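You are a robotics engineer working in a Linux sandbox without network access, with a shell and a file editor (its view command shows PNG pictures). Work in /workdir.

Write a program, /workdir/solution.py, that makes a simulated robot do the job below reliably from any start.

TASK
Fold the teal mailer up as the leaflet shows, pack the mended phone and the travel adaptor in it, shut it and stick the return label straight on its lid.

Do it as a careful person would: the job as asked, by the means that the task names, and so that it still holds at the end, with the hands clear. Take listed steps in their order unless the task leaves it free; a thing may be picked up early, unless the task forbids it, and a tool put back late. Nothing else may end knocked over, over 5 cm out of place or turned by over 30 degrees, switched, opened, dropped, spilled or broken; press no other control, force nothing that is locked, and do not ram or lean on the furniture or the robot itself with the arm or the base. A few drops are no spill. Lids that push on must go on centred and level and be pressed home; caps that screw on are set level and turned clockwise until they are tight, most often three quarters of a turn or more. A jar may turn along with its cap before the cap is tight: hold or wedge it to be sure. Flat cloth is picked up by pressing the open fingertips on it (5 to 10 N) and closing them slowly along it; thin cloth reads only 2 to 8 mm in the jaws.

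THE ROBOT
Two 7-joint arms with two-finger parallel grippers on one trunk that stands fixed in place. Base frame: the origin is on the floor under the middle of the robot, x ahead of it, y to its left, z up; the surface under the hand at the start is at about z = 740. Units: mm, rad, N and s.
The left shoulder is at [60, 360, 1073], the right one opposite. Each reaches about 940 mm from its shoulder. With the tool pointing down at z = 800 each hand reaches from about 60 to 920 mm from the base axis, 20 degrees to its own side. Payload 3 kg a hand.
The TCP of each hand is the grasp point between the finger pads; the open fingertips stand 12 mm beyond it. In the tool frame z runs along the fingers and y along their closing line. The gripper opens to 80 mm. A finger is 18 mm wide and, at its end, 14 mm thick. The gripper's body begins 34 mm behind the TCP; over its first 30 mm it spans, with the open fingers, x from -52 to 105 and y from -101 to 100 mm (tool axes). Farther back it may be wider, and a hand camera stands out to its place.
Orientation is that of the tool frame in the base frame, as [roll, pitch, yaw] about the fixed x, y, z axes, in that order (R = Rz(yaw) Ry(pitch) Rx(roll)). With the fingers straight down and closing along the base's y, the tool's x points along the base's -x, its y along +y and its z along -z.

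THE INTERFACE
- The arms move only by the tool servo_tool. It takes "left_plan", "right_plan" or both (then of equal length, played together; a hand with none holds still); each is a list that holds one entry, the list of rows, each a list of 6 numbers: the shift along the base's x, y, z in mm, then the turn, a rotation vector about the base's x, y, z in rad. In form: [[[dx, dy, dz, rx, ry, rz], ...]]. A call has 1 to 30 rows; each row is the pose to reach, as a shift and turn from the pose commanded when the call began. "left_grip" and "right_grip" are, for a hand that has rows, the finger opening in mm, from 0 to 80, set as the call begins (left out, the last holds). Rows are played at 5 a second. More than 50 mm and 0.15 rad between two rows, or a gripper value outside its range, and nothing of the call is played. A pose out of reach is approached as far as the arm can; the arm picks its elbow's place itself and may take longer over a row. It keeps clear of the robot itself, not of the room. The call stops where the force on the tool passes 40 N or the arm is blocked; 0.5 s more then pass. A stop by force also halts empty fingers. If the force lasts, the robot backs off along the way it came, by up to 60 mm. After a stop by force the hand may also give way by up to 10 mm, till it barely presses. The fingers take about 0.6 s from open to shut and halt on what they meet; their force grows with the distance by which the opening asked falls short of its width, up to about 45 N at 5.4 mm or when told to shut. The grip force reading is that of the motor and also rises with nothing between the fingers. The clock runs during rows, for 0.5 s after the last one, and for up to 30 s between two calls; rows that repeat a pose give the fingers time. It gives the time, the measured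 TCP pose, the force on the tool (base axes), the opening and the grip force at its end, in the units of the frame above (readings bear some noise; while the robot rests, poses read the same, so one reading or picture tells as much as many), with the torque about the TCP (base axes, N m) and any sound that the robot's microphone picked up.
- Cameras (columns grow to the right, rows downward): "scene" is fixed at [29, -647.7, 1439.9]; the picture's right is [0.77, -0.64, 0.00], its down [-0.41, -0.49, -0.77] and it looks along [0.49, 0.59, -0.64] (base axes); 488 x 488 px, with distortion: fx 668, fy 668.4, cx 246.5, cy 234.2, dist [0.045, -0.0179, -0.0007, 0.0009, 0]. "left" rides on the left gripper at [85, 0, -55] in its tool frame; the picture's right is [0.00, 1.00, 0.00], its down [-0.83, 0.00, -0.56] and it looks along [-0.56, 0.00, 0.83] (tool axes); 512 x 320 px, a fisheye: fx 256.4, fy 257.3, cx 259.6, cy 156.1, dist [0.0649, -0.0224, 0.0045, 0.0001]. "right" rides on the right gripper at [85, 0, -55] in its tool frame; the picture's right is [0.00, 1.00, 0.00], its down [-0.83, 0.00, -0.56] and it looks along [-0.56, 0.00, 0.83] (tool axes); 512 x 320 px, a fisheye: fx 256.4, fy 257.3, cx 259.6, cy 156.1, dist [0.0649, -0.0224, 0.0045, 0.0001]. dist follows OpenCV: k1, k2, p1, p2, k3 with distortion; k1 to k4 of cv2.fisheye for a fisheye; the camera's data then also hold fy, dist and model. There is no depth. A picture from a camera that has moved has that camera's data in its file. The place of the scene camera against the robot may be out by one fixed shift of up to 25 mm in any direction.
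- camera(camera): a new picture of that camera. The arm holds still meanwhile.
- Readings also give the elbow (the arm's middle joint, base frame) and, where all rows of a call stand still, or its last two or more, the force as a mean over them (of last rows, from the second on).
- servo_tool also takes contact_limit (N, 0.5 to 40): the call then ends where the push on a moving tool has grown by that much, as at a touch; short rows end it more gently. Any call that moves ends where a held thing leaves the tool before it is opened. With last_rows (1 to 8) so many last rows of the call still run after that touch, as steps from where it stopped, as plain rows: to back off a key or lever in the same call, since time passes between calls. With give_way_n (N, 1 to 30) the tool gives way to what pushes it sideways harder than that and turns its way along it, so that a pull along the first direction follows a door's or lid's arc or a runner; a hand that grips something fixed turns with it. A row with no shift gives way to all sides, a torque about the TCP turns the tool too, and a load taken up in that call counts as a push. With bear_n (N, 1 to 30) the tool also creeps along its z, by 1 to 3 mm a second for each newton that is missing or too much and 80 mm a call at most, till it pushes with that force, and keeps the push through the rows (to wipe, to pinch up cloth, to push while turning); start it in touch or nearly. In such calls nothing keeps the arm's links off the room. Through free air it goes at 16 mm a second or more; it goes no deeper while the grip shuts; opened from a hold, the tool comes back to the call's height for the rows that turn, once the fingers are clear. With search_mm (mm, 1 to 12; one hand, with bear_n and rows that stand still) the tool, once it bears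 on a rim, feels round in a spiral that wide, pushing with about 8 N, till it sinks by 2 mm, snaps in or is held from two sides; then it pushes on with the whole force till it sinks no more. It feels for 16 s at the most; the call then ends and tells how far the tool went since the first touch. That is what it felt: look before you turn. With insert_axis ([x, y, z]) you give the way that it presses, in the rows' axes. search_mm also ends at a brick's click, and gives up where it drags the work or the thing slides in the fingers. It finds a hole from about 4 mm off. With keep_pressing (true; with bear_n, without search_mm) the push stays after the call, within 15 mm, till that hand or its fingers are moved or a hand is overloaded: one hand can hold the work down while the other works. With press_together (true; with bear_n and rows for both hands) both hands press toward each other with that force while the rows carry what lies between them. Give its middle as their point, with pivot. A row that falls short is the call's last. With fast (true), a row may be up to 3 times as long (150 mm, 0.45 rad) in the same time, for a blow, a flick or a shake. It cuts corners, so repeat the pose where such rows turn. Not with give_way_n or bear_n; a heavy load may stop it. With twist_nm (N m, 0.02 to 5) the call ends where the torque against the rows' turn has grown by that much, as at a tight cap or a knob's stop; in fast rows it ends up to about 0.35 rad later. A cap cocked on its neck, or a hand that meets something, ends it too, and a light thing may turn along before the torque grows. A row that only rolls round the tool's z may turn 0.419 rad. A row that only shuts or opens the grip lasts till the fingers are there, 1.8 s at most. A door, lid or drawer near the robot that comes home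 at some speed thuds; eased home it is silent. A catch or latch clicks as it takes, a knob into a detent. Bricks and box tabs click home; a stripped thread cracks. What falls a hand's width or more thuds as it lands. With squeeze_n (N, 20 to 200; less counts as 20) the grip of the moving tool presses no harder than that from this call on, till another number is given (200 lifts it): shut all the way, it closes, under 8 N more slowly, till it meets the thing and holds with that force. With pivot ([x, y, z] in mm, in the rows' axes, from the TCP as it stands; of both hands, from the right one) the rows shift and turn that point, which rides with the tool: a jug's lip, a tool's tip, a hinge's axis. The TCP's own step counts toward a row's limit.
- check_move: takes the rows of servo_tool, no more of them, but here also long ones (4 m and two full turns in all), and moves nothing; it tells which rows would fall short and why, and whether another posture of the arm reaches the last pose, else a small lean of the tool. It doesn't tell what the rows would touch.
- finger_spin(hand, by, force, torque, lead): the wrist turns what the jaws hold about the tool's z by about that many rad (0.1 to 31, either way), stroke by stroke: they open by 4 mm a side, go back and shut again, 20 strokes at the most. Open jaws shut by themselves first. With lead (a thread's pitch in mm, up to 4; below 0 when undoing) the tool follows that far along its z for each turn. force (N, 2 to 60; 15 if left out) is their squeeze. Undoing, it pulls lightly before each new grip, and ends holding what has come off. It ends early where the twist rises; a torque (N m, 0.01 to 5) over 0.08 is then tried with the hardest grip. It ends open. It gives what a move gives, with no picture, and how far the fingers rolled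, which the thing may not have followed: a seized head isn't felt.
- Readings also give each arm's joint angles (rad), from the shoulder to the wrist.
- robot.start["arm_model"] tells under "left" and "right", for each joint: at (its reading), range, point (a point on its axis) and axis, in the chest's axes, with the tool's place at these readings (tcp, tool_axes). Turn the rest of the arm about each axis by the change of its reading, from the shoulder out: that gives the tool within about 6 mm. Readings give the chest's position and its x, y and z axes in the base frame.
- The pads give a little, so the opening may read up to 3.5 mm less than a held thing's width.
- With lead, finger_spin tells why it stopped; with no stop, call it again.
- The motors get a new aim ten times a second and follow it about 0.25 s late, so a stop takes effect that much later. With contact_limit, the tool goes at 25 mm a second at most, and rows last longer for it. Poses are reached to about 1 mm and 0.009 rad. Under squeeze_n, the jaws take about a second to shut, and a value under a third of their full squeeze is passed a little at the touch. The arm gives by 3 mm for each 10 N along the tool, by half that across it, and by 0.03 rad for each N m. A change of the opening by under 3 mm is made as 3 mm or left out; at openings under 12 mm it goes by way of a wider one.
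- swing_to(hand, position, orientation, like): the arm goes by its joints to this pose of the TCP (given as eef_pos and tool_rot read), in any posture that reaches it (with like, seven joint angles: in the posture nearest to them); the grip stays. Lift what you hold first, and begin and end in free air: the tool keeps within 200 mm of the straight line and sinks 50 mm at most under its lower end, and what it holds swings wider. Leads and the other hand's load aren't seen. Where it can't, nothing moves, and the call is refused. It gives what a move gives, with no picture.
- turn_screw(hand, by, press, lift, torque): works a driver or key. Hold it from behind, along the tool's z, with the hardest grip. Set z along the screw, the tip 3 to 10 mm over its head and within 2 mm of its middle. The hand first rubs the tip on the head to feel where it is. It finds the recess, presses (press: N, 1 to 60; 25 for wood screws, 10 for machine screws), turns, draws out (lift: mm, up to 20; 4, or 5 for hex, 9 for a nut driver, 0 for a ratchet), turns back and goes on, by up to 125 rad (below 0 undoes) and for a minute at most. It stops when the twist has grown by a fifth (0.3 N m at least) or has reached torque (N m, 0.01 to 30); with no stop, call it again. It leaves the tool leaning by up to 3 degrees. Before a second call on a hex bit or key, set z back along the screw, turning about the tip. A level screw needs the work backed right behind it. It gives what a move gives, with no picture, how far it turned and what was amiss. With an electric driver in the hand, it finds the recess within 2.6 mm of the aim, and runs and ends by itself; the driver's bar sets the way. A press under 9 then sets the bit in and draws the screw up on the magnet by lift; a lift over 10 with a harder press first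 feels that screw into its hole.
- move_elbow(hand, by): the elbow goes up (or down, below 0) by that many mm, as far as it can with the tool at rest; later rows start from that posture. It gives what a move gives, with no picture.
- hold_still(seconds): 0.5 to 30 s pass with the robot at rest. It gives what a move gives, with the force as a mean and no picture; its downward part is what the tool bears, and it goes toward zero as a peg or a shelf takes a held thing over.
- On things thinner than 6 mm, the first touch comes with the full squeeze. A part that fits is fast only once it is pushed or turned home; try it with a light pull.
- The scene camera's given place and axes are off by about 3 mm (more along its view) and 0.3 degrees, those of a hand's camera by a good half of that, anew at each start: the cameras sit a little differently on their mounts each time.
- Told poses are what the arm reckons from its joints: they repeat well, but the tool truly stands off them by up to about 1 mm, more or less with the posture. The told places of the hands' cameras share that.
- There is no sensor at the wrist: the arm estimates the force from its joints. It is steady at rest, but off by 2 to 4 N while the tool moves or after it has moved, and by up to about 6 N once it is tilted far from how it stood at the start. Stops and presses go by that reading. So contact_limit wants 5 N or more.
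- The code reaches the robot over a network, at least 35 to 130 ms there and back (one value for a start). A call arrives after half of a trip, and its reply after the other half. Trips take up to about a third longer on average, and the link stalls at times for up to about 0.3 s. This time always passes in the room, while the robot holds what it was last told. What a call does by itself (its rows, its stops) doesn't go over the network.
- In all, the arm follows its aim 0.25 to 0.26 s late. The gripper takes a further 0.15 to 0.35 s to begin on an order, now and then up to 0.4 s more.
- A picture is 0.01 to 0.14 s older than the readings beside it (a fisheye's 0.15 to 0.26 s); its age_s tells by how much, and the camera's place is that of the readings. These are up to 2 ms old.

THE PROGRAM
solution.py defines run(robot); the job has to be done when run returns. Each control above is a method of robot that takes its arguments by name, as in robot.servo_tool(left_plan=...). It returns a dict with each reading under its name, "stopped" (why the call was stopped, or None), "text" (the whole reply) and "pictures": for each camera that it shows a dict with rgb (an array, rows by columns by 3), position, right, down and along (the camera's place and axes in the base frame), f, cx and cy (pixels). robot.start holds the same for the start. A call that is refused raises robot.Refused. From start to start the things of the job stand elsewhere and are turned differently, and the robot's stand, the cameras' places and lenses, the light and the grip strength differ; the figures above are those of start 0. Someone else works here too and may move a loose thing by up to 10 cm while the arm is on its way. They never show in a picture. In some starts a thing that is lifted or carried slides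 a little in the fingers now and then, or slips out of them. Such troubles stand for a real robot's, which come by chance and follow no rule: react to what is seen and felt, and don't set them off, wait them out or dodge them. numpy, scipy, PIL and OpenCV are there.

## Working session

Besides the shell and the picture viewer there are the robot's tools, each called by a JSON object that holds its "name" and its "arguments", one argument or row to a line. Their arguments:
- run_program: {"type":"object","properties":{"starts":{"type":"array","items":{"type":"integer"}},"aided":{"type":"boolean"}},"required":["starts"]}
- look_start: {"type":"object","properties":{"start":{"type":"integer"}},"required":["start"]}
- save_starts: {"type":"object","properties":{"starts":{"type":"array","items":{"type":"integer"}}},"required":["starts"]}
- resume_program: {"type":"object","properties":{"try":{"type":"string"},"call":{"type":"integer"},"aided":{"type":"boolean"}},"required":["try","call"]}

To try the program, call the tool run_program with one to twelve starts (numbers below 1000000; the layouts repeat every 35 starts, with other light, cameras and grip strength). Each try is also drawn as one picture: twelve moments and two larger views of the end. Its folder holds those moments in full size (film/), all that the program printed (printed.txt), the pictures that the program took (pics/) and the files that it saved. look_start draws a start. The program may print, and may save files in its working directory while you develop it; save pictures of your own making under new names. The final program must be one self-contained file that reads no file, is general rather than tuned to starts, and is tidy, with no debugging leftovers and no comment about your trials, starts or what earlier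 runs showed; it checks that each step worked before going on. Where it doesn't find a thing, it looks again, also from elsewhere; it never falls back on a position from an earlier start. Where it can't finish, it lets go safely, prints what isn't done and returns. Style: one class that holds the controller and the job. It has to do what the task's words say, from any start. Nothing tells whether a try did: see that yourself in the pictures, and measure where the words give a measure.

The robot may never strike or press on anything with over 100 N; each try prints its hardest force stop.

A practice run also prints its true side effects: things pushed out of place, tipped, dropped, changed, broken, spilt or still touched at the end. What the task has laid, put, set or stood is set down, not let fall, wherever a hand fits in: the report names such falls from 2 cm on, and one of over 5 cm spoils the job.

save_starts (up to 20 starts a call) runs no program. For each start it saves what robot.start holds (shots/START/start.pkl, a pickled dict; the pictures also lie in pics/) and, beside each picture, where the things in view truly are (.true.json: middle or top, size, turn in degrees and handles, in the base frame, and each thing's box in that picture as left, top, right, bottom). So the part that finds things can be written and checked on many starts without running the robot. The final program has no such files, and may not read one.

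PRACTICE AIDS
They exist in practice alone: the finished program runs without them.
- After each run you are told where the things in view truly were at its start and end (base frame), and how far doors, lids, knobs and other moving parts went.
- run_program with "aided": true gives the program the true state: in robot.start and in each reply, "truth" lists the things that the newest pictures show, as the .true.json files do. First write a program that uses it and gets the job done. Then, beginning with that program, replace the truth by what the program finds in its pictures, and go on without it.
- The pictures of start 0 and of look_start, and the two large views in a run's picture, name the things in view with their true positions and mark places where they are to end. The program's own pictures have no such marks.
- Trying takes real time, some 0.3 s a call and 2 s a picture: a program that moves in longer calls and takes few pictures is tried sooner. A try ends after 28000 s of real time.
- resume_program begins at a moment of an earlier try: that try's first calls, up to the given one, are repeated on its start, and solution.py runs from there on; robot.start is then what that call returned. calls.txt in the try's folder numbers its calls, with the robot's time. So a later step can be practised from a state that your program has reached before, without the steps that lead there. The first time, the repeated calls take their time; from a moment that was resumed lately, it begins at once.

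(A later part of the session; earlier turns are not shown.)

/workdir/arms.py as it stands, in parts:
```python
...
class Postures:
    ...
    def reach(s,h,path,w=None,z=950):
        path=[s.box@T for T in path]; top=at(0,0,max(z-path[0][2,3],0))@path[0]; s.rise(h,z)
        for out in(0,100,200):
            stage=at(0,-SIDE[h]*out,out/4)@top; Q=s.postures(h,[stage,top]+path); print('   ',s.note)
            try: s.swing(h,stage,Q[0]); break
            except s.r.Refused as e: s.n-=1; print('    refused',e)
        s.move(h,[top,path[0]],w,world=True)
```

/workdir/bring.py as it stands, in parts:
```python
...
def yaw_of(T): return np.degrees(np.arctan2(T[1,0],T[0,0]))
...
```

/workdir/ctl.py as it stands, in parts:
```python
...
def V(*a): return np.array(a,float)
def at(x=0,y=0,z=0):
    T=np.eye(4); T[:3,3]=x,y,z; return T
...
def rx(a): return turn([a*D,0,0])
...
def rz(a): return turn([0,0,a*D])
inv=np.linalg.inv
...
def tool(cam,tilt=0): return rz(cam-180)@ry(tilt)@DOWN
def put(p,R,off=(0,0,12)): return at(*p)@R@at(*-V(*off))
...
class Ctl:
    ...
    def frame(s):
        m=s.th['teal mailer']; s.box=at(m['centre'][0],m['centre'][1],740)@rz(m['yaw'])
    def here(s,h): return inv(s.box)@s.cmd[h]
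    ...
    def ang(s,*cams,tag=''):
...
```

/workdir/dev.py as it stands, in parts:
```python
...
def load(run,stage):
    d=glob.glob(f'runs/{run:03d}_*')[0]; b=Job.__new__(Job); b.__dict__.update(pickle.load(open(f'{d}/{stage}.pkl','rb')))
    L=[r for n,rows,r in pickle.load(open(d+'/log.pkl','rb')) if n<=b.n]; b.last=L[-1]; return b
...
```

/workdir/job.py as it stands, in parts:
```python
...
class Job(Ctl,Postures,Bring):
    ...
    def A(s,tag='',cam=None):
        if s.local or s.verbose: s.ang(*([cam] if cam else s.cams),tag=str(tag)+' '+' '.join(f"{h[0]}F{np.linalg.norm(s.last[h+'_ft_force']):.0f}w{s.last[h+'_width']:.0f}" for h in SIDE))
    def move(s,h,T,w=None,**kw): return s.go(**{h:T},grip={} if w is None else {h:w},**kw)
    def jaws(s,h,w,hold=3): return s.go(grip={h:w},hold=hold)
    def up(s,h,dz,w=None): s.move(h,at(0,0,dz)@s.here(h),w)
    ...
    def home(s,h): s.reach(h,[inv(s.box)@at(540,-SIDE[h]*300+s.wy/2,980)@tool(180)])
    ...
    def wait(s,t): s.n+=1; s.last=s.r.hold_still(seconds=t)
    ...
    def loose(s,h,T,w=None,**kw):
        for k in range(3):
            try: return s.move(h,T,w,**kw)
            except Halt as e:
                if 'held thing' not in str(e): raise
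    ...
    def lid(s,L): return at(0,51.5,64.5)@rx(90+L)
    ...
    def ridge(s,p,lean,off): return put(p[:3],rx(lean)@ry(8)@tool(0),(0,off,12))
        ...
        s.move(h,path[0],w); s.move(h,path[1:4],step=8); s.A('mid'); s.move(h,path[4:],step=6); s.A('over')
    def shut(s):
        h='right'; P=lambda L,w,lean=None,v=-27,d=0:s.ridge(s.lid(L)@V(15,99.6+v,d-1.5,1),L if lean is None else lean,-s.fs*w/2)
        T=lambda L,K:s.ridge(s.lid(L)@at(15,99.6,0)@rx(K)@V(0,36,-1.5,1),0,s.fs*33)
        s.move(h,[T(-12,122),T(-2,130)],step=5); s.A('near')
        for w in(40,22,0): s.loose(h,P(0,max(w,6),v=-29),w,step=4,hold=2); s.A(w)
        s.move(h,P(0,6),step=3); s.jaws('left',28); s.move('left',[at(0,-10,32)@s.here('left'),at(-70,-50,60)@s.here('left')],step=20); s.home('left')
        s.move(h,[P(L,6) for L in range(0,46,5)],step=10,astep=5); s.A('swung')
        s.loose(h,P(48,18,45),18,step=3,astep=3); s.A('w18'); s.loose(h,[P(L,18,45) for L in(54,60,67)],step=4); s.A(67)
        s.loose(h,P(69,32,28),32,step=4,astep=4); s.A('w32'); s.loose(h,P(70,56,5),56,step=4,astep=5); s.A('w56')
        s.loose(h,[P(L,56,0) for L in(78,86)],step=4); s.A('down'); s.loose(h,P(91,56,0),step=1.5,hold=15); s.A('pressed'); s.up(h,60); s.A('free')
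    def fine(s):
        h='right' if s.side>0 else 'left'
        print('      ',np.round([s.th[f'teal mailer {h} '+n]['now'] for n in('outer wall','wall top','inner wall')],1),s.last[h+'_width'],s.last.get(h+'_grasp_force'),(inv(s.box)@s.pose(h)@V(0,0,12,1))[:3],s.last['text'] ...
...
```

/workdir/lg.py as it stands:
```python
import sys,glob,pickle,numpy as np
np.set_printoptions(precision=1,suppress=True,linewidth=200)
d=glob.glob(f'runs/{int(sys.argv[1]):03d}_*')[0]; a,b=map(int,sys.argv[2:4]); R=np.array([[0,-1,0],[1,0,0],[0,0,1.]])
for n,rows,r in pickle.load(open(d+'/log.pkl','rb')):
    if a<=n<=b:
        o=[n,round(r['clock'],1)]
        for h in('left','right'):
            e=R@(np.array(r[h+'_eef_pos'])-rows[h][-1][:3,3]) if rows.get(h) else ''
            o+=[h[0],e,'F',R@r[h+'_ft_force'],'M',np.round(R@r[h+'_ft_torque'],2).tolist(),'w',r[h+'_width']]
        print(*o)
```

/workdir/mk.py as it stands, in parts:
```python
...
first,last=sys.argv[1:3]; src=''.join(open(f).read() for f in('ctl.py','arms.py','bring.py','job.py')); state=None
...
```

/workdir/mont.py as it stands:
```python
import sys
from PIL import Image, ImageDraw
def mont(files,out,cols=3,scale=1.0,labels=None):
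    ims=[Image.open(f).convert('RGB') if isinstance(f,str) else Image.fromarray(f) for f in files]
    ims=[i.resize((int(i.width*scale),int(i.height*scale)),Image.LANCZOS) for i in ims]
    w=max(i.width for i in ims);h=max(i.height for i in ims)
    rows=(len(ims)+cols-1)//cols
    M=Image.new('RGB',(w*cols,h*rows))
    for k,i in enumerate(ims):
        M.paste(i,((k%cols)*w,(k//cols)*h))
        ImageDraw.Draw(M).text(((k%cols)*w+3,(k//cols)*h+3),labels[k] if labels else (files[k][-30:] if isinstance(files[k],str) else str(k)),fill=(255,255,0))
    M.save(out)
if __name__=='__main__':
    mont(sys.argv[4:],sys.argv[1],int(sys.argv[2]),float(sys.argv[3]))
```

{"name": "resume_program", "arguments": {
  "try": "069_start33",
  "call": 324,
  "aided": true
}}

```text
start 33: the program ran to its end; ended at 664 s after 119 calls; force stops 0; side effects: none; picture: runs/072_start33/film.png
truly, at the start (base frame, mm): teal mailer middle [545.0, 33.0, 741.0], turned -99.0 degrees; mended phone middle [655.0, 378.0, 748.0], turned 86.0 degrees; teal mailer inside top [549.0, 32.0, 743.0], turned -99.0 degrees; travel adaptor middle [496.0, 517.0, 751.0], turned 148.0 degrees; return label middle [546.0, -275.0, 815.0], turned -81.0 degrees; label feeder middle [596.0, -267.0, 777.0], turned -81.0 degrees; teal mailer right lid wing middle [692.0, -92.0, 741.0], turned to 0.0 degrees (shut 90.0, open 0.0); teal mailer right back ear middle [609.0, -86.0, 741.0], turned to 0.0 degrees (shut 90.0, open 0.0); teal mailer right wall top middle [521.0, -120.0, 741.0], turned to -0.0 degrees (shut 90.0, open 0.0); teal mailer right outer wall middle [526.0, -86.0, 741.0], turned to -0.0 degrees (shut 90.0, open 0.0); teal mailer right inner wall middle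 [516.0, -154.0, 741.0], turned to -0.0 degrees (shut 90.0, open 0.0); teal mailer lid middle [707.0, 7.0, 741.0], turned to -0.0 degrees (shut 90.0, open 0.0); teal mailer left inner wall middle [574.0, 219.0, 741.0], turned to -0.0 degrees (shut 90.0, open 0.0); teal mailer back wall middle [627.0, 20.0, 741.0], turned to -0.0 degrees (shut 90.0, open 0.0); teal mailer left wall top middle [569.0, 186.0, 741.0], turned to -0.0 degrees (shut 90.0, open 0.0); teal mailer tuck flap middle [784.0, -5.0, 741.0], turned to -0.0 degrees (shut 90.0, open 0.0)
truly, at the end (base frame, mm): teal mailer middle [518.0, 77.0, 741.0], turned -93.0 degrees; mended phone middle [521.0, 85.0, 751.0], turned -3.0 degrees; travel adaptor middle [530.0, 112.0, 770.0], turned 176.0 degrees; return label middle [546.0, -275.0, 815.0], turned -81.0 degrees; teal mailer tuck flap middle [475.0, 79.0, 824.0], turned to 106.6 degrees (shut 90.0, open 0.0); teal mailer lid middle [525.0, 76.0, 828.0], turned to 60.5 degrees (shut 90.0, open 0.0); teal mailer right lid wing middle [510.0, 0.0, 808.0], turned to 90.2 degrees (shut 90.0, open 0.0); teal mailer front wall middle [467.0, 79.0, 773.0], turned to 89.5 degrees (shut 90.0, open 0.0); teal mailer right wall top middle [514.0, -9.0, 805.0], turned to 89.5 degrees (shut 90.0, open 0.0); teal mailer left lid wing middle [518.0, 153.0, 808.0], turned to 90.8 degrees (shut 90.0, open 0.0); teal mailer right front ear middle [485.0, -7.0, 772.0], turned to 89.4 degrees (shut 90.0, open 0.0); teal mailer right inner wall middle [514.0, -5.0, 774.0], turned to 89.9 degrees (shut 90.0, open 0.0); teal mailer left wall top middle [523.0, 162.0, 805.0], turned to 86.5 degrees (shut 90.0, open 0.0); teal mailer right outer wall middle [514.0, -12.0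, 773.0], turned to 89.6 degrees (shut 90.0, open 0.0); teal mailer back wall middle [569.0, 74.0, 773.0], turned to 91.1 degrees (shut 90.0, open 0.0); teal mailer left outer wall middle [523.0, 165.0, 773.0], turned to 89.6 degrees (shut 90.0, open 0.0)
truly, parts that move: teal mailer right lid wing turns from 90 (shut) to 0 (open) degrees: 0 at the start, -4.8 to 172 on the way, 90.2 at the end; teal mailer right back ear turns from 90 (shut) to 0 (open) degrees: 0 at the start, 0 to 89.5 on the way, 89.5 at the end; teal mailer right wall top turns from 90 (shut) to 0 (open) degrees: -0 at the start, -0 to 89.6 on the way, 89.5 at the end; teal mailer right outer wall turns from 90 (shut) to 0 (open) degrees: -0 at the start, -0 to 89.6 on the way, 89.6 at the end; teal mailer right inner wall turns from 90 (shut) to 0 (open) degrees: -0 at the start, -0 to 89.9 on the way, 89.9 at the end; teal mailer lid turns from 90 (shut) to 0 (open) degrees: -0 at the start, -66.1 to 90.7 on the way, 60.5 at the end; teal mailer left inner wall turns from 90 (shut) to 0 (open) degrees: -0 at the start, -0 to 93.2 on the way, 92.9 at the end; teal mailer back wall turns from 90 (shut) to 0 (open) degrees: -0 at the start, -0 to 91.2 on the way, 91.1 at the end
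  right margin 0.40 out 330 free 60 [-0.61, 0.8, 0.95, 1.9, 0.95, 0.8, 1.01]
[350] behind lF5w2 rF2w56 lW=90 L=-5 rW=12 | base [ 1. -1.  3.] yaw -90.0 t2
[352] over lF3w2 rF3w56 L=-28 rW=118 | base [0. 0. 2.] yaw -90.0 t0
[355] squeezed lF3w2 rF6w5 L=-6 rW=172 | base [0. 0. 1.] yaw -90.0 t0
[358] free lF5w2 rF1w64 lW=90 rW=103 | base [0. 0. 2.] yaw -90.0 t0
== hold_side 358 560
    right margin 0.40 out 330 free 60 [-0.63, -0.07, 0.83, 2.38, 0.07, 0.81, 0.15]
[364] sense lW=90 L=-21 rW=103 | base [ 0. -2.  1.] yaw -90.0 t0
    left margin 0.33 out 314 free 60 [-1.26, 0.91, 1.7, 2.56, -1.57, 1.0, 1.47]
[370] held lF1w10 rF1w64 lW=90 L=-21 rW=103 | base [1. 0. 1.] yaw -90.0 t0
== trimR 370 578
    right margin 0.40 out 330 free 60 [-0.23, 0.5, 0.94, 2.0, -0.76, 0.8, 1.14]
[375] pinched lF2w10 rF2w3 lW=90 L=-22 rW=90 | base [0. 1. 2.] yaw -90.0 t0
[377] 77 lF2w10 rF2w44 lW=90 L=-22 rW=90 | base [1. 1. 2.] yaw -90.0 t0
== flap 378 590
    right margin 0.40 out 322 free 60 [-0.34, 1.03, 1.26, 1.55, -0.64, 1.12, -0.62]
[385] shut lF2w10 rF3w3 lW=90 L=-20 rW=90 K=3 | base [1. 1. 2.] yaw -90.0 t0
[389] bent lF2w10 rF6w3 lW=90 L=-66 rW=90 K=120 | base [ 1. -1.  2.] yaw -90.0 t0
[394] free lF2w10 rF1w40 lW=90 L=-35 rW=90 K=64 | base [1. 0. 2.] yaw -90.0 t0
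== tuck 394 617
[398] mid lF1w10 rF2w64 lW=90 L=-18 rW=90 K=90 | base [1. 0. 2.] yaw -90.0 t0
[401] over lF2w10 rF5w64 lW=90 L=-24 rW=90 K=116 | base [1. 0. 2.] yaw -90.0 t0
== shut 401 624
[404] near lF2w10 rF5w64 lW=90 L=-6 rW=90 K=130 | base [1. 0. 2.] yaw -90.0 t0
[407] 40 lF3w10 rF4w40 lW=90 L=-2 rW=90 K=130 | base [1. 0. 2.] yaw -90.0 t0
[410] 22 lF4w10 rF1w22 lW=90 rW=90 K=149 | base [ 1. -1.  2.] yaw -90.0 t0
[413] 0 lF3w10 rF1w7 lW=90 rW=90 K=172 | base [1. 0. 2.] yaw -90.0 t0
    left margin 0.40 out 330 free 60 [-1.7, 0.39, 1.76, 2.39, -0.5, 0.9, 0.41]
[422] swung lF1w28 rF2w6 lW=91 L=43 rW=90 K=172 | base [1. 3. 2.] yaw -90.0 t1
[425] w18 lF1w28 rF3w18 lW=91 L=45 rW=90 K=153 | base [ 1. -1.  1.] yaw -91.0 t0
[428] 67 lF1w28 rF6w18 lW=91 L=64 rW=90 K=149 | base [ 1. -1.  1.] yaw -91.0 t0
[431] w32 lF1w28 rF5w32 lW=91 L=66 rW=90 K=120 | base [ 2. -3.  1.] yaw -91.0 t0
[434] w56 lF1w28 rF2w56 lW=91 L=65 rW=90 K=106 | base [  3. -10.   1.] yaw -93.0 t0
[437] down lF1w28 rF3w56 lW=91 L=84 rW=90 K=103 | base [  3. -10.   1.] yaw -93.0 t0
[440] pressed lF1w28 rF4w56 lW=91 L=91 rW=90 K=103 | base [  3. -10.   1.] yaw -93.0 t0
[443] free lF1w28 rF1w56 lW=91 L=60 rW=90 K=107 | base [  3. -10.   1.] yaw -93.0 t0
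```

View /workdir/runs/072_start33/film.png

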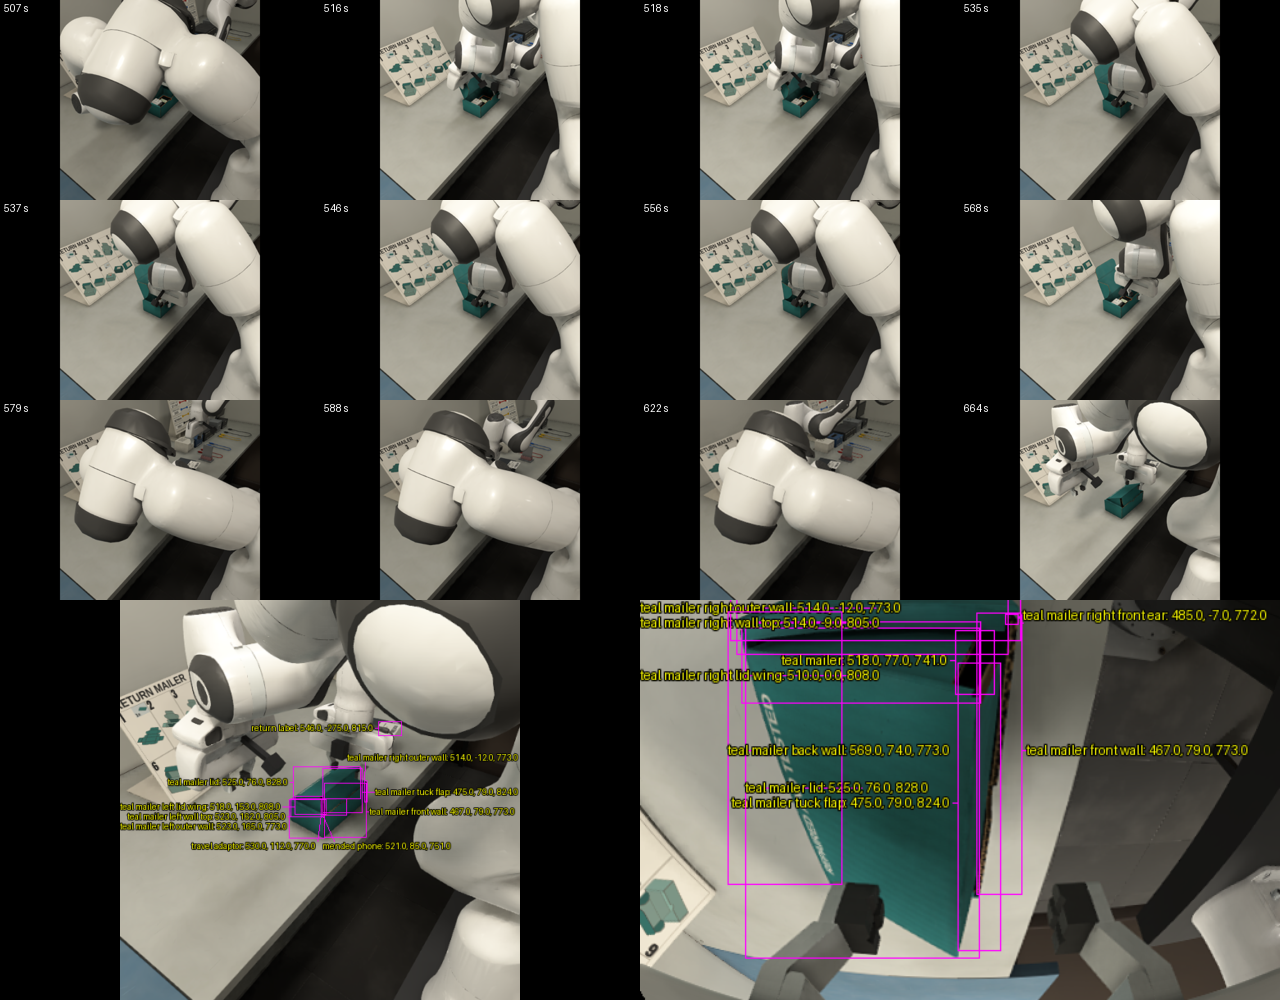

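```bash
cd /workdir && ls runs/072_start33/pics | tail -8; ls runs/072_start33; python3 lg.py 72 435 443 2>&1 | tail -20; ls start0/pics
```

```text
496_right.json
496_right.png
497_left.json
497_left.png
499_right.json
499_right.png
500_left.json
500_left.png
calls.txt
end.pkl
film
film.png
flap.pkl
hold_side.pkl
log.pkl
pics
printed.txt
shut.pkl
solution.py
swap3.pkl
trimL.pkl
trimR.pkl
tuck.pkl
wingR.pkl
435 656.7 l  F [-0.5  0.8 -0.3] M [-0.17, -0.02, -0.05] w 27.6 r [-0.5  0.3  1. ] F [-0.2 -0.2  3.4] M [0.11, -0.06, 0.44] w 56.0
438 661.6 l  F [-0.3  0.9 -0.5] M [-0.16, -0.01, -0.03] w 27.6 r [-0.4  0.3  0.8] F [-0.3 -0.9  4.3] M [0.16, 0.05, 0.12] w 56.2
441 663.4 l  F [-0.9 -0.8 -0.4] M [0.05, -0.12, -0.02] w 27.6 r [0.6 0.3 0.3] F [ 0.3 -0.2 -0.5] M [0.13, 0.25, 0.22] w 56.2
000_left.json
000_left.png
000_right.json
000_right.png
000_scene.json
000_scene.png
```

```bash
cd /workdir && cp job.py job_s9a.py && python3 - <<'E'
s=open('job.py').read()
a=s.index("    def shut(s):"); b=s.index("    def fine(s):")
s=s[:a]+'''    def gable(s,L,lean,w,K=119,jaw=None):
        a=(L-lean)*D; b=(180-K)*D-a; d=(w-1.5/np.cos(a)-1.5/np.cos(b))/(np.tan(a)+np.tan(b))
        return s.ridge(s.lid(L)@V(15,99.6-d/np.cos(a)-1.5*np.tan(a),-1.5,1),lean,-s.fs*(jaw or w)/2)
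    def shut(s):
        h='right'; G=s.gable; P=lambda L,w:s.ridge(s.lid(L)@V(15,68,-1.5,1),30,-s.fs*w/2)
        s.move(h,G(-8,-10,64,116),step=5); s.A('near')
        s.loose(h,G(-2,-12,50),50,step=3,hold=2); s.A(50); s.loose(h,G(2,-12,38),38,step=3,hold=2); s.A(38)
        s.jaws('left',28); s.move('left',[at(0,-10,32)@s.here('left'),at(-70,-50,60)@s.here('left')],step=20); s.home('left'); s.A('alone')
        for Ls in((10,20,30),(40,50),(56,62)): s.move(h,[G(L,max(L-30,0.5*L-12),38) for L in Ls],step=8,astep=4); s.A(Ls)
        s.loose(h,P(65,50),50,step=3); s.A('w50'); s.loose(h,P(70,62),62,step=3); s.A('w62')
        s.loose(h,[P(L,62) for L in(78,86)],step=4); s.A('down'); s.loose(h,P(91,62),step=1.5); s.A('pressed')
        s.loose(h,P(96,62),step=1,hold=40); s.A('hard'); s.up(h,60); s.A('free'); s.wait(20); s.A('later')
'''+s[b:]
open('job.py','w').write(s)
E
python3 mk.py shut shut 72
```

```text
resume 072_start33 call 401
```

{"name": "resume_program", "arguments": {
  "try": "072_start33",
  "call": 401,
  "aided": true
}}

```text
start 33: the program ran to its end; ended at 645 s after 21 calls; force stops 0; side effects: ret box flap is still touched; picture: runs/073_start33/film.png
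truly, at the start (base frame, mm): teal mailer middle [545.0, 33.0, 741.0], turned -99.0 degrees; mended phone middle [655.0, 378.0, 748.0], turned 86.0 degrees; teal mailer inside top [549.0, 32.0, 743.0], turned -99.0 degrees; travel adaptor middle [496.0, 517.0, 751.0], turned 148.0 degrees; return label middle [546.0, -275.0, 815.0], turned -81.0 degrees; label feeder middle [596.0, -267.0, 777.0], turned -81.0 degrees; teal mailer right lid wing middle [692.0, -92.0, 741.0], turned to 0.0 degrees (shut 90.0, open 0.0); teal mailer right back ear middle [609.0, -86.0, 741.0], turned to 0.0 degrees (shut 90.0, open 0.0); teal mailer right wall top middle [521.0, -120.0, 741.0], turned to -0.0 degrees (shut 90.0, open 0.0); teal mailer right outer wall middle [526.0, -86.0, 741.0], turned to -0.0 degrees (shut 90.0, open 0.0); teal mailer right inner wall middle [516.0, -154.0, 741.0], turned to -0.0 degrees (shut 90.0, open 0.0); teal mailer lid middle [707.0, 7.0, 741.0], turned to -0.0 degrees (shut 90.0, open 0.0); teal mailer left inner wall middle [574.0, 219.0, 741.0], turned to -0.0 degrees (shut 90.0, open 0.0); teal mailer back wall middle [627.0, 20.0, 741.0], turned to -0.0 degrees (shut 90.0, open 0.0); teal mailer left wall top middle [569.0, 186.0, 741.0], turned to -0.0 degrees (shut 90.0, open 0.0); teal mailer tuck flap middle [784.0, -5.0, 741.0], turned to -0.0 degrees (shut 90.0, open 0.0)
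truly, at the end (base frame, mm): teal mailer middle [459.0, 80.0, 741.0], turned -89.0 degrees; mended phone middle [453.0, 85.0, 751.0], turned 1.0 degrees; teal mailer inside top [463.0, 80.0, 743.0], turned -89.0 degrees; travel adaptor middle [463.0, 109.0, 770.0], turned 180.0 degrees; return label middle [546.0, -275.0, 815.0], turned -81.0 degrees; teal mailer lid middle [524.0, 80.0, 852.0], turned to -16.9 degrees (shut 90.0, open 0.0); teal mailer tuck flap middle [511.0, 80.0, 895.0], turned to 117.3 degrees (shut 90.0, open 0.0); teal mailer right lid wing middle [503.0, 3.0, 859.0], turned to 90.2 degrees (shut 90.0, open 0.0); teal mailer back wall middle [510.0, 80.0, 773.0], turned to 90.5 degrees (shut 90.0, open 0.0); teal mailer left lid wing middle [501.0, 157.0, 859.0], turned to 91.0 degrees (shut 90.0, open 0.0); teal mailer right wall top middle [460.0, -6.0, 805.0], turned to 89.4 degrees (shut 90.0, open 0.0); teal mailer right back ear middle [488.0, -5.0, 771.0], turned to 89.4 degrees (shut 90.0, open 0.0); teal mailer right inner wall middle [460.0, -2.0, 774.0], turned to 89.9 degrees (shut 90.0, open 0.0); teal mailer right outer wall middle [460.0, -9.0, 773.0], turned to 89.6 degrees (shut 90.0, open 0.0); teal mailer left wall top middle [458.0, 165.0, 805.0], turned to 86.5 degrees (shut 90.0, open 0.0); teal mailer front wall middle [407.0, 79.0, 773.0], turned to 89.8 degrees (shut 90.0, open 0.0)
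truly, parts that move: teal mailer right lid wing turns from 90 (shut) to 0 (open) degrees: 0 at the start, -4.8 to 172 on the way, 90.2 at the end; teal mailer right back ear turns from 90 (shut) to 0 (open) degrees: 0 at the start, 0 to 89.4 on the way, 89.4 at the end; teal mailer right wall top turns from 90 (shut) to 0 (open) degrees: -0 at the start, -0 to 89.6 on the way, 89.4 at the end; teal mailer right outer wall turns from 90 (shut) to 0 (open) degrees: -0 at the start, -0 to 89.6 on the way, 89.6 at the end; teal mailer right inner wall turns from 90 (shut) to 0 (open) degrees: -0 at the start, -0 to 89.9 on the way, 89.9 at the end; teal mailer lid turns from 90 (shut) to 0 (open) degrees: -0 at the start, -66.1 to -0 on the way, -16.9 at the end; teal mailer left inner wall turns from 90 (shut) to 0 (open) degrees: -0 at the start, -0 to 93.2 on the way, 92.9 at the end; teal mailer back wall turns from 90 (shut) to 0 (open) degrees: -0 at the start, -0 to 91.2 on the way, 90.5 at the end
== shut 401 624
[404] near lF2w10 rF1w64 lW=90 L=-9 rW=90 K=76 | base [1. 0. 2.] yaw -90.0 t0
[407] 50 lF3w10 rF2w51 lW=90 L=-6 rW=90 K=76 | base [1. 0. 2.] yaw -90.0 t0
[410] 38 lF11w10 rF9w47 lW=90 L=-13 rW=90 K=82 | base [ 3. -2.  5.] yaw -91.0 t2
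    left margin 0.40 out 330 free 60 [-1.7, 0.39, 1.76, 2.39, -0.5, 0.9, 0.41]
[417] alone lF1w28 rF2w40 lW=91 L=-44 rW=90 K=103 | base [  1. -31.  12.] yaw -89.0 t11
[420] (10, 20, 30) lF1w28 rF0w39 lW=91 L=-24 rW=90 K=109 | base [  1. -69.   1.] yaw -89.0 t0
   # 421 ['stopped in row 3 (right hand): the held thing left the tool; the commanded pose is now the measured one']
HALT stopped in row 3 (right hand): the held thing left the tool; the commanded pose is now the measured one olution.py", line 345, in shut
[421]  l p [-260.7   12.5  239.9] e [-0.7  0.5 -0.1] F [-1.5 -0.6  1.8] w 27.6 r p [ 17.1 -10.4 124.7] e [0. 0. 0.] F [ 0.1 -0.8  1.1] w 39.0
[422]  lW=91 L=-17 rW=90 K=117 | base [ -0. -69.   1.] yaw -89.0 t0
```

```bash
cd /workdir && cat o.sh oo.sh off.py; ls -la v/st*.pkl | awk '{print $8,$9}' | sort | tail -8; nproc
```

```text
#!/bin/bash
python3 off.py "$@" 2>&1 | sed -E 's/ [lr](fe|be|I|T|W|O)=-?[0-3]\b//g; s/ L=-?[0-3]\b//; s/ [lr][FH]:[0-9]\b//g; s/l:j[0-9] (0\.[3-9]|1\.)[0-9]+ //; s/r:j[0-9] (0\.[3-9]|1\.)[0-9]+ //; s/ +/ /g' | cut -c1-230
#!/bin/bash
./o.sh "$@" | sed -E 's/ [lr](fe|be|I|T|O)=(8[5-9]|9[0-5])\b//g' | grep -v "^ \[\|free 60" | cut -c1-200
"""python3 off.py first last [az,el ...] : runs stages of job.py offline, from cached states"""
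import sys,pickle,os; from sim import *
src=open('ctl.py').read()+open('arms.py').read()+open('bring.py').read()+open('job.py').read(); exec(src)
def play(i,j,edge=380,wy=100,save=True,tweak=None):
    if i==1: r=Sim(pos=(edge+114-35,wy),edge=edge); b=Job(r); b.frame(); b.edge=edge; b.wy=wy
    else: r,d=pickle.load(open(f'v/st{i}.pkl','rb')); b=Job.__new__(Job); b.__dict__.update(d); b.r=r
    r.cards='CARDS' in os.environ; r.frames=[]; r.mute=tuple(f'{h}pad{f}~{p}' for h in'<>' for f in'ab' for p in'FK')
    if tweak: tweak(r,b)
    try:
        for k in range(i,j+1):
            print('==',STAGES[k]); getattr(b,STAGES[k])()
            if save: fr=r.frames; r.frames=[]; pickle.dump((r,{n:v for n,v in b.__dict__.items() if n!='r'}),open(f'v/st{k+1}.pkl','wb')); r.frames=fr
    except Halt as e: b.ang(tag='HALT '+str(e))
    return r,b
if __name__=='__main__':
    r,b=play(int(sys.argv[1]),int(sys.argv[2])); views=[tuple(map(float,a.split(','))) for a in sys.argv[3:]]
    if views: r.film('v/m1.png',[v[:2] for v in views],(b.box@V(0,views[0][3] if len(views[0])>3 else 40,70,1))[:3],scale=views[0][2] if len(views[0])>2 else .8,cols=4)
15:03 v/st21.pkl
15:05 v/st28.pkl
15:38 v/st22.pkl
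15:39 v/st23.pkl
15:39 v/st24.pkl
15:39 v/st25.pkl
15:39 v/st26.pkl
15:39 v/st27.pkl
2
```

```bash
cd /workdir && python3 - <<'E'
s=open('job.py').read()
a=s.index("    def gable(s"); b=s.index("        s.jaws('left',28); s.move('left'")
s=s[:a]+'''    def gable(s,L,lean,w,K=119,jaw=None):
        a=(L-lean)*D; b=(180-K)*D-a; d=(w-1.5/np.cos(a)-1.5/np.cos(b))/(np.tan(a)+np.tan(b))
        return s.ridge(s.lid(L)@at(15,99.6,0)@rx(K)@V(0,d/np.cos(b)+1.5*np.tan(b),-1.5,1),lean,s.fs*(jaw or w)/2)
    def shut(s):
        h='right'; G=s.gable; P=lambda L,w:s.ridge(s.lid(L)@V(15,68,-1.5,1),30,-s.fs*w/2)
        s.move(h,[G(-12,-8,38,118,64),G(0,-12,38,119,64)],step=5); s.A('near')
        for w in(50,38): s.loose(h,G(0,-12,38,119,w),w,step=3,hold=2); s.A(w)
'''+s[b:]
open('job.py','w').write(s)
E
python3 mk.py shut shut 72
```

```text
resume 072_start33 call 401
```

{"name": "resume_program", "arguments": {
  "try": "072_start33",
  "call": 401,
  "aided": true
}}

```text
start 33: the program ran to its end; ended at 686 s after 47 calls; force stops 0; side effects: none; picture: runs/074_start33/film.png
truly, at the start (base frame, mm): teal mailer middle [545.0, 33.0, 741.0], turned -99.0 degrees; mended phone middle [655.0, 378.0, 748.0], turned 86.0 degrees; teal mailer inside top [549.0, 32.0, 743.0], turned -99.0 degrees; travel adaptor middle [496.0, 517.0, 751.0], turned 148.0 degrees; return label middle [546.0, -275.0, 815.0], turned -81.0 degrees; label feeder middle [596.0, -267.0, 777.0], turned -81.0 degrees; teal mailer right lid wing middle [692.0, -92.0, 741.0], turned to 0.0 degrees (shut 90.0, open 0.0); teal mailer right back ear middle [609.0, -86.0, 741.0], turned to 0.0 degrees (shut 90.0, open 0.0); teal mailer right wall top middle [521.0,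 -120.0, 741.0], turned to -0.0 degrees (shut 90.0, open 0.0); teal mailer right outer wall middle [526.0, -86.0, 741.0], turned to -0.0 degrees (shut 90.0, open 0.0); teal mailer right inner wall middle [516.0, -154.0, 741.0], turned to -0.0 degrees (shut 90.0, open 0.0); teal mailer lid middle [707.0, 7.0, 741.0], turned to -0.0 degrees (shut 90.0, open 0.0); teal mailer left inner wall middle [574.0, 219.0, 741.0], turned to -0.0 degrees (shut 90.0, open 0.0); teal mailer back wall middle [627.0, 20.0, 741.0], turned to -0.0 degrees (shut 90.0, open 0.0); teal mailer left wall top middle [569.0, 186.0, 741.0], turned to -0.0 degrees (shut 90.0, open 0.0); teal mailer tuck flap middle [784.0, -5.0, 741.0], turned to -0.0 degrees (shut 90.0, open 0.0)
truly, at the end (base frame, mm): teal mailer middle [524.0, 77.0, 741.0], turned -92.0 degrees; teal mailer lid middle [524.0, 77.0, 802.0], turned to 91.5 degrees (shut 90.0, open 0.0); teal mailer front wall middle [472.0, 79.0, 773.0], turned to 89.2 degrees (shut 90.0, open 0.0); teal mailer tuck flap middle [475.0, 79.0, 772.0], turned to 88.1 degrees (shut 90.0, open 0.0); teal mailer right wall top middle [521.0, -8.0, 805.0], turned to 89.5 degrees (shut 90.0, open 0.0); teal mailer right lid wing middle [523.0, 0.0, 779.0], turned to 90.2 degrees (shut 90.0, open 0.0); teal mailer right front ear middle [491.0, -7.0, 772.0], turned to 89.4 degrees (shut 90.0, open 0.0); teal mailer right inner wall middle [521.0, -4.0, 774.0], turned to 89.9 degrees (shut 90.0, open 0.0); teal mailer right outer wall middle [521.0, -11.0, 773.0], turned to 89.6 degrees (shut 90.0, open 0.0); teal mailer left wall top middle [527.0, 162.0, 805.0], turned to 86.4 degrees (shut 90.0, open 0.0); teal mailer back wall middle [574.0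, 75.0, 773.0], turned to 91.2 degrees (shut 90.0, open 0.0); teal mailer left lid wing middle [528.0, 154.0, 779.0], turned to 90.7 degrees (shut 90.0, open 0.0); teal mailer left inner wall middle [526.0, 159.0, 774.0], turned to 93.0 degrees (shut 90.0, open 0.0); teal mailer left outer wall middle [527.0, 166.0, 773.0], turned to 89.6 degrees (shut 90.0, open 0.0); label feeder middle [596.0, -267.0, 777.0], turned -81.0 degrees
truly, parts that move: teal mailer right lid wing turns from 90 (shut) to 0 (open) degrees: 0 at the start, 0 to 90.2 on the way, 90.2 at the end; teal mailer right back ear turns from 90 (shut) to 0 (open) degrees: 0 at the start, 0 to 89.5 on the way, 89.5 at the end; teal mailer right wall top turns from 90 (shut) to 0 (open) degrees: -0 at the start, -0 to 89.5 on the way, 89.5 at the end; teal mailer right outer wall turns from 90 (shut) to 0 (open) degrees: -0 at the start, -0 to 89.6 on the way, 89.6 at the end; teal mailer right inner wall turns from 90 (shut) to 0 (open) degrees: -0 at the start, -0 to 89.9 on the way, 89.9 at the end; teal mailer lid turns from 90 (shut) to 0 (open) degrees: -0 at the start, -24.2 to 91.5 on the way, 91.5 at the end; teal mailer left inner wall turns from 90 (shut) to 0 (open) degrees: -0 at the start, -0 to 93.3 on the way, 93 at the end; teal mailer back wall turns from 90 (shut) to 0 (open) degrees: -0 at the start, -0 to 91.2 on the way, 91.2 at the end
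== shut 401 624
[404] near lF1w10 rF3w64 lW=90 L=-2 rW=90 K=119 | base [1. 0. 2.] yaw -90.0 t0
[407] 50 lF1w10 rF2w50 lW=90 L=-3 rW=90 K=119 | base [1. 0. 2.] yaw -90.0 t0
[410] 38 lF2w10 rF1w39 lW=91 L=-2 rW=90 K=120 | base [1. 0. 2.] yaw -90.0 t0
    left margin 0.40 out 330 free 60 [-1.7, 0.39, 1.76, 2.39, -0.5, 0.9, 0.41]
[417] alone lF3w28 rF3w39 lW=91 L=-2 rW=90 K=120 | base [1. 0. 1.] yaw -90.0 t0
[420] (10, 20, 30) lF3w28 rF3w38 lW=91 L=28 rW=90 K=119 | base [1. 0. 1.] yaw -90.0 t0
[423] (40, 50) lF2w28 rF4w39 lW=91 L=48 rW=90 K=120 | base [1. 0. 1.] yaw -90.0 t0
[426] (56, 62) lF2w28 rF4w39 lW=91 L=60 rW=90 K=119 | base [1. 1. 1.] yaw -90.0 t0
[429] w50 lF2w28 rF3w50 lW=91 L=62 rW=90 K=106 | base [ 2. -2.  1.] yaw -91.0 t0
[432] w62 lF2w28 rF5w62 lW=91 L=67 rW=90 K=105 | base [ 3. -4.  1.] yaw -92.0 t0
[435] down lF2w28 rF4w62 lW=91 L=85 rW=90 K=95 | base [ 3. -4.  1.] yaw -92.0 t0
[438] pressed lF2w28 rF5w62 lW=91 L=90 rW=90 K=90 | base [ 3. -4.  1.] yaw -92.0 t0
[442] hard lF2w28 rF12w62 lW=91 L=92 rW=90 K=88 | base [ 3. -4.  1.] yaw -92.0 t0
[445] free lF2w28 rF2w62 lW=91 L=92 rW=90 K=88 | base [ 3. -4.  1.] yaw -92.0 t0
[448] later lF2w28 rF2w62 lW=91 L=92 rW=90 K=88 | base [ 3. -4.  1.] yaw -92.0 t0
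```

```bash
cd /workdir && cp job.py job_s9b.py && python3 - <<'E'
s=open('job.py').read()
s=s.replace("    def fine(s):","""    def peek(s):
        h='right'; t=s.th['return label']; print(t); print(s.th['label feeder']); print(s.th['teal mailer lid']); B=s.box
        s.home('left'); s.reach(h,[put((0,-85,200),tool(180+90,34),(0,0,0))],80); s.ang(h,'scene')
        s.box=at(*t['centre'][:2],740)@rz(t['yaw'])
        s.reach(h,[put((0,-100,170),tool(270,0),(0,0,0))]); s.ang(h)
        s.reach(h,[put((0,-30,130),tool(270,-10),(0,0,0))]); s.ang(h)
        s.reach(h,[put((20,-20,140),tool(0,-15),(0,0,0))]); s.ang(h)
        s.box=B
    def fine(s):""").replace("'shut']","'shut','peek']")
open('job.py','w').write(s)
E
python3 mk.py peek peek 74 end; python3 -c "
import json;print(json.dumps([t for t in json.load(open('shots/33/pics/000_scene.true.json')) if 'label' in t['name']] if isinstance(json.load(open('shots/33/pics/000_scene.true.json')),list) else json.load(open('shots/33/pics/000_scene.true.json')))[:1500])"
```

```text
resume 074_start33 call 448
{"time_s": 0.0, "things": [{"name": "teal mailer", "centre": [545.0, 33.0, 741.0], "size": [176.0, 103.0, 3.0], "yaw": -99.0, "tilt": 0, "foot_top_z": [740.0, 743.0], "box": [211, 216, 300, 272]}, {"name": "mended phone", "centre": [655.0, 378.0, 748.0], "size": [57.0, 120.0, 16.0], "yaw": 86.0, "tilt": 0, "foot_top_z": [740.0, 756.0], "box": [67, 288, 131, 338]}, {"name": "teal mailer inside", "top": [549.0, 32.0, 743.0], "size": [132.0, 76.0], "yaw": -99.0}, {"name": "travel adaptor", "centre": [496.0, 517.0, 751.0], "size": [42.0, 46.0, 22.0], "yaw": 148.0, "tilt": 0, "foot_top_z": [740.0, 762.0], "box": [79, 393, 117, 432]}, {"name": "return label", "centre": [546.0, -275.0, 815.0], "size": [88.0, 64.0, 0.0], "yaw":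 -81.0, "tilt": 0, "foot_top_z": [815.0, 816.0], "box": [307, 148, 343, 168]}, {"name": "label feeder", "centre": [596.0, -267.0, 777.0], "size": [120.0, 118.0, 75.0], "yaw": -81.0, "tilt": 0, "foot_top_z": [740.0, 815.0], "box": [276, 140, 335, 194]}, {"name": "teal mailer right lid wing", "centre": [692.0, -92.0, 741.0], "handles": [[698.0, -116.0, 741.0]], "moves": "turns", "axis": [-0.99, 0.16, 0.0], "pivot": [694.0, -69.0, 741.0], "now": 0.0, "shut_open": [90.0, 0.0], "box": [218, 188, 247, 207]}, {"name": "teal mailer right back ear", "centre": [609.0, -86.0, 741.0], "handles": [[602.0, -102.0, 741.0]], "moves": "turns", "axis": [-0.99, 0.16, 0.0], "pivot": [614.0, -64.0, 741.0], "now": 0.0, "shut_open": [90.0, 0.0], "box": [247, 201, 276, 216]}, {"name":
```

{"name": "resume_program", "arguments": {
  "try": "074_start33",
  "call": 448,
  "aided": true
}}

```text
start 33: the program ran to its end; ended at 710 s after 19 calls; force stops 0; side effects: none; picture: runs/075_start33/film.png
truly, at the start (base frame, mm): teal mailer middle [545.0, 33.0, 741.0], turned -99.0 degrees; mended phone middle [655.0, 378.0, 748.0], turned 86.0 degrees; teal mailer inside top [549.0, 32.0, 743.0], turned -99.0 degrees; travel adaptor middle [496.0, 517.0, 751.0], turned 148.0 degrees; return label middle [546.0, -275.0, 815.0], turned -81.0 degrees; label feeder middle [596.0, -267.0, 777.0], turned -81.0 degrees; teal mailer right lid wing middle [692.0, -92.0, 741.0], turned to 0.0 degrees (shut 90.0, open 0.0); teal mailer right back ear middle [609.0, -86.0, 741.0], turned to 0.0 degrees (shut 90.0, open 0.0); teal mailer right wall top middle [521.0, -120.0, 741.0], turned to -0.0 degrees (shut 90.0, open 0.0); teal mailer right outer wall middle [526.0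, -86.0, 741.0], turned to -0.0 degrees (shut 90.0, open 0.0); teal mailer right inner wall middle [516.0, -154.0, 741.0], turned to -0.0 degrees (shut 90.0, open 0.0); teal mailer lid middle [707.0, 7.0, 741.0], turned to -0.0 degrees (shut 90.0, open 0.0); teal mailer left inner wall middle [574.0, 219.0, 741.0], turned to -0.0 degrees (shut 90.0, open 0.0); teal mailer back wall middle [627.0, 20.0, 741.0], turned to -0.0 degrees (shut 90.0, open 0.0); teal mailer left wall top middle [569.0, 186.0, 741.0], turned to -0.0 degrees (shut 90.0, open 0.0); teal mailer tuck flap middle [784.0, -5.0, 741.0], turned to -0.0 degrees (shut 90.0, open 0.0)
truly, at the end (base frame, mm): return label middle [546.0, -275.0, 815.0], turned -81.0 degrees; label feeder middle [596.0, -267.0, 777.0], turned -81.0 degrees; teal mailer left wall top middle [527.0, 162.0, 805.0], turned to 86.4 degrees (shut 90.0, open 0.0); teal mailer left outer wall middle [527.0, 166.0, 773.0], turned to 89.6 degrees (shut 90.0, open 0.0); teal mailer left lid wing middle [528.0, 154.0, 779.0], turned to 90.7 degrees (shut 90.0, open 0.0); teal mailer left inner wall middle [526.0, 159.0, 774.0], turned to 93.0 degrees (shut 90.0, open 0.0); teal mailer right wall top middle [521.0, -8.0, 805.0], turned to 89.5 degrees (shut 90.0, open 0.0); teal mailer right outer wall middle [521.0, -11.0, 773.0], turned to 89.6 degrees (shut 90.0, open 0.0); teal mailer right inner wall middle [521.0, -4.0, 774.0], turned to 89.9 degrees (shut 90.0, open 0.0); teal mailer lid middle [524.0, 77.0, 802.0], turned to 91.5 degrees (shut 90.0, open 0.0); teal mailer back wall middle [574.0, 75.0, 773.0], turned to 91.2 degrees (shut 90.0, open 0.0); teal mailer tuck flap middle [475.0, 79.0, 772.0], turned to 88.1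 degrees (shut 90.0, open 0.0); teal mailer front wall middle [472.0, 79.0, 773.0], turned to 89.2 degrees (shut 90.0, open 0.0)
truly, parts that move: teal mailer right lid wing turns from 90 (shut) to 0 (open) degrees: 0 at the start, 0 to 90.2 on the way, 90.2 at the end; teal mailer right back ear turns from 90 (shut) to 0 (open) degrees: 0 at the start, 0 to 0 on the way, 0 at the end; teal mailer right wall top turns from 90 (shut) to 0 (open) degrees: -0 at the start, -0 to 89.5 on the way, 89.5 at the end; teal mailer right outer wall turns from 90 (shut) to 0 (open) degrees: -0 at the start, -0 to 89.6 on the way, 89.6 at the end; teal mailer right inner wall turns from 90 (shut) to 0 (open) degrees: -0 at the start, -0 to 89.9 on the way, 89.9 at the end; teal mailer lid turns from 90 (shut) to 0 (open) degrees: -0 at the start, -24.2 to 91.5 on the way, 91.5 at the end; teal mailer left inner wall turns from 90 (shut) to 0 (open) degrees: -0 at the start, -0 to 93 on the way, 93 at the end; teal mailer back wall turns from 90 (shut) to 0 (open) degrees: -0 at the start, -0 to 91.2 on the way, 91.2 at the end
== peek 448 686
{'name': 'return label', 'centre': [546.0, -275.0, 815.0], 'size': [88.0, 64.0, 0.0], 'yaw': -81.0, 'tilt': 0, 'foot_top_z': [815.0, 816.0]}
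{'name': 'label feeder', 'centre': [596.0, -267.0, 777.0], 'size': [120.0, 118.0, 75.0], 'yaw': -81.0, 'tilt': 0, 'foot_top_z': [740.0, 815.0]}
{'name': 'teal mailer lid', 'centre': [524.0, 77.0, 802.0], 'moves': 'turns', 'axis': [-0.03, -1.0, 0.0], 'pivot': [574.0, 75.0, 804.0], 'now': 91.5, 'shut_open': [90.0, 0.0]}
    left margin 0.40 out 330 free 60 [-1.69, 0.41, 1.75, 2.39, -0.52, 0.9, 0.42]
    right margin 0.40 out 330 free 60 [-0.19, 0.97, 1.22, 1.67, -0.4, 1.45, 1.13]
[455]  lW=91 L=92 rW=90 K=88
    right margin 0.36 out 330 free 60 [-1.8, 0.67, 1.93, 2.66, -0.81, 0.94, 0.61]
[459]  lW=91 L=92 K=88
    right margin 0.40 out 330 free 60 [-1.62, 0.56, 1.74, 2.55, -0.9, 0.71, 0.65]
[463]  lW=91 L=92 K=88
    right margin 0.40 out 330 free 60 [-1.54, 0.65, 1.59, 2.42, -0.54, 0.84, -1.27]
[467]  lW=91 L=92 K=88
```

```bash
cd /workdir && ls runs/075_start33/pics/*.png | tail -6; python3 mont.py v/m1.png 2 1.5 $(ls runs/075_start33/pics/*right.png | tail -4)
```

```text
runs/075_start33/pics/510_left.png
runs/075_start33/pics/517_right.png
runs/075_start33/pics/518_scene.png
runs/075_start33/pics/522_right.png
runs/075_start33/pics/526_right.png
runs/075_start33/pics/530_right.png
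```

View /workdir/v/m1.png

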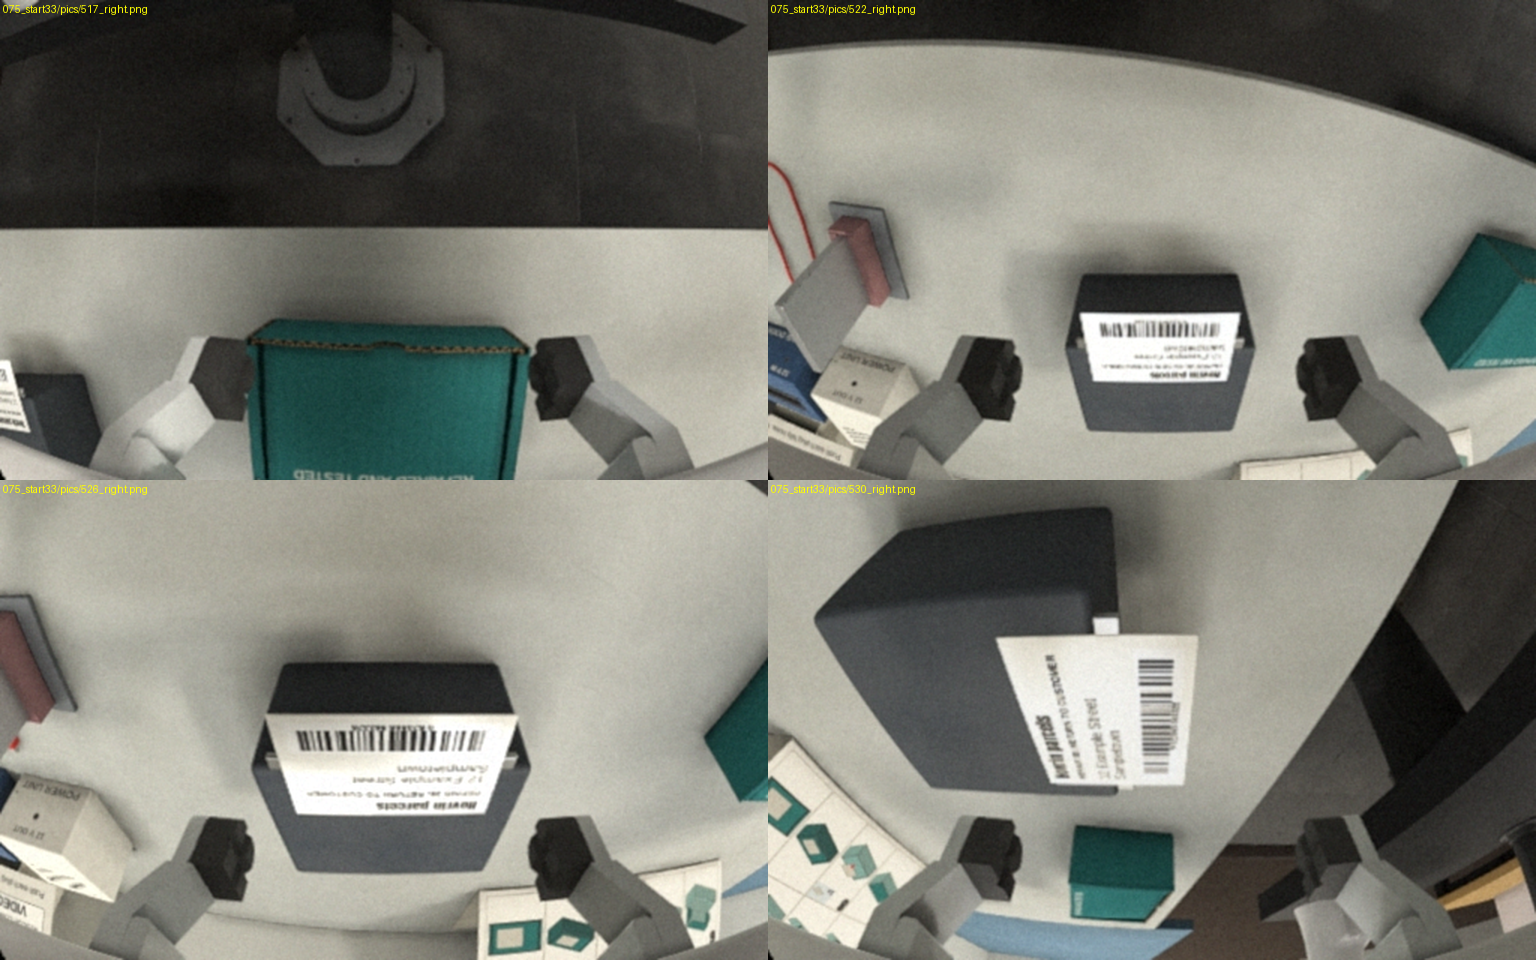

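```bash
cd /workdir && python3 - <<'E'
s=open('job.py').read()
a=s.index("    def peek(s"); b=s.index("    def fine(s")
s=s[:a]+'''    def LB(s,tag,*cams):
        s.ang(*(cams or ['right']),tag=tag); t=s.th['return label']; print('     label',(inv(s.box)@np.r_[t['centre'],1])[:3],t['size'],round(t['yaw']-yaw_of(s.box),1),t['tilt'],t['foot_top_z'],s.last['right_ft_force'],s.last['right_width'])
    def take(s):
        h='right'; t=s.th['return label']; s.B=s.box; s.home('left'); s.box=at(*t['centre'][:2],740)@rz(t['yaw'])
        G=lambda y,z:put((0,y,z),rx(50)@tool(0))
        s.reach(h,[G(-60,120),G(-45,80),G(-19,80)],30); s.move(h,[G(-45,80),G(-19,80)],step=10); s.LB('astride'); s.jaws(h,0); s.LB('shut')
        s.move(h,G(-17,95),step=4); s.LB('peel'); s.move(h,G(-12,112),step=4); s.LB('peel2'); s.move(h,G(-12,135),step=5); s.LB('up'); s.move(h,G(-50,165),step=10); s.LB('away')
        s.box=s.B; s.frame()
'''+s[b:]
s=s.replace("'shut','peek']","'shut','take']")
open('job.py','w').write(s)
E
python3 mk.py take take 74 end
```

```text
resume 074_start33 call 448
```

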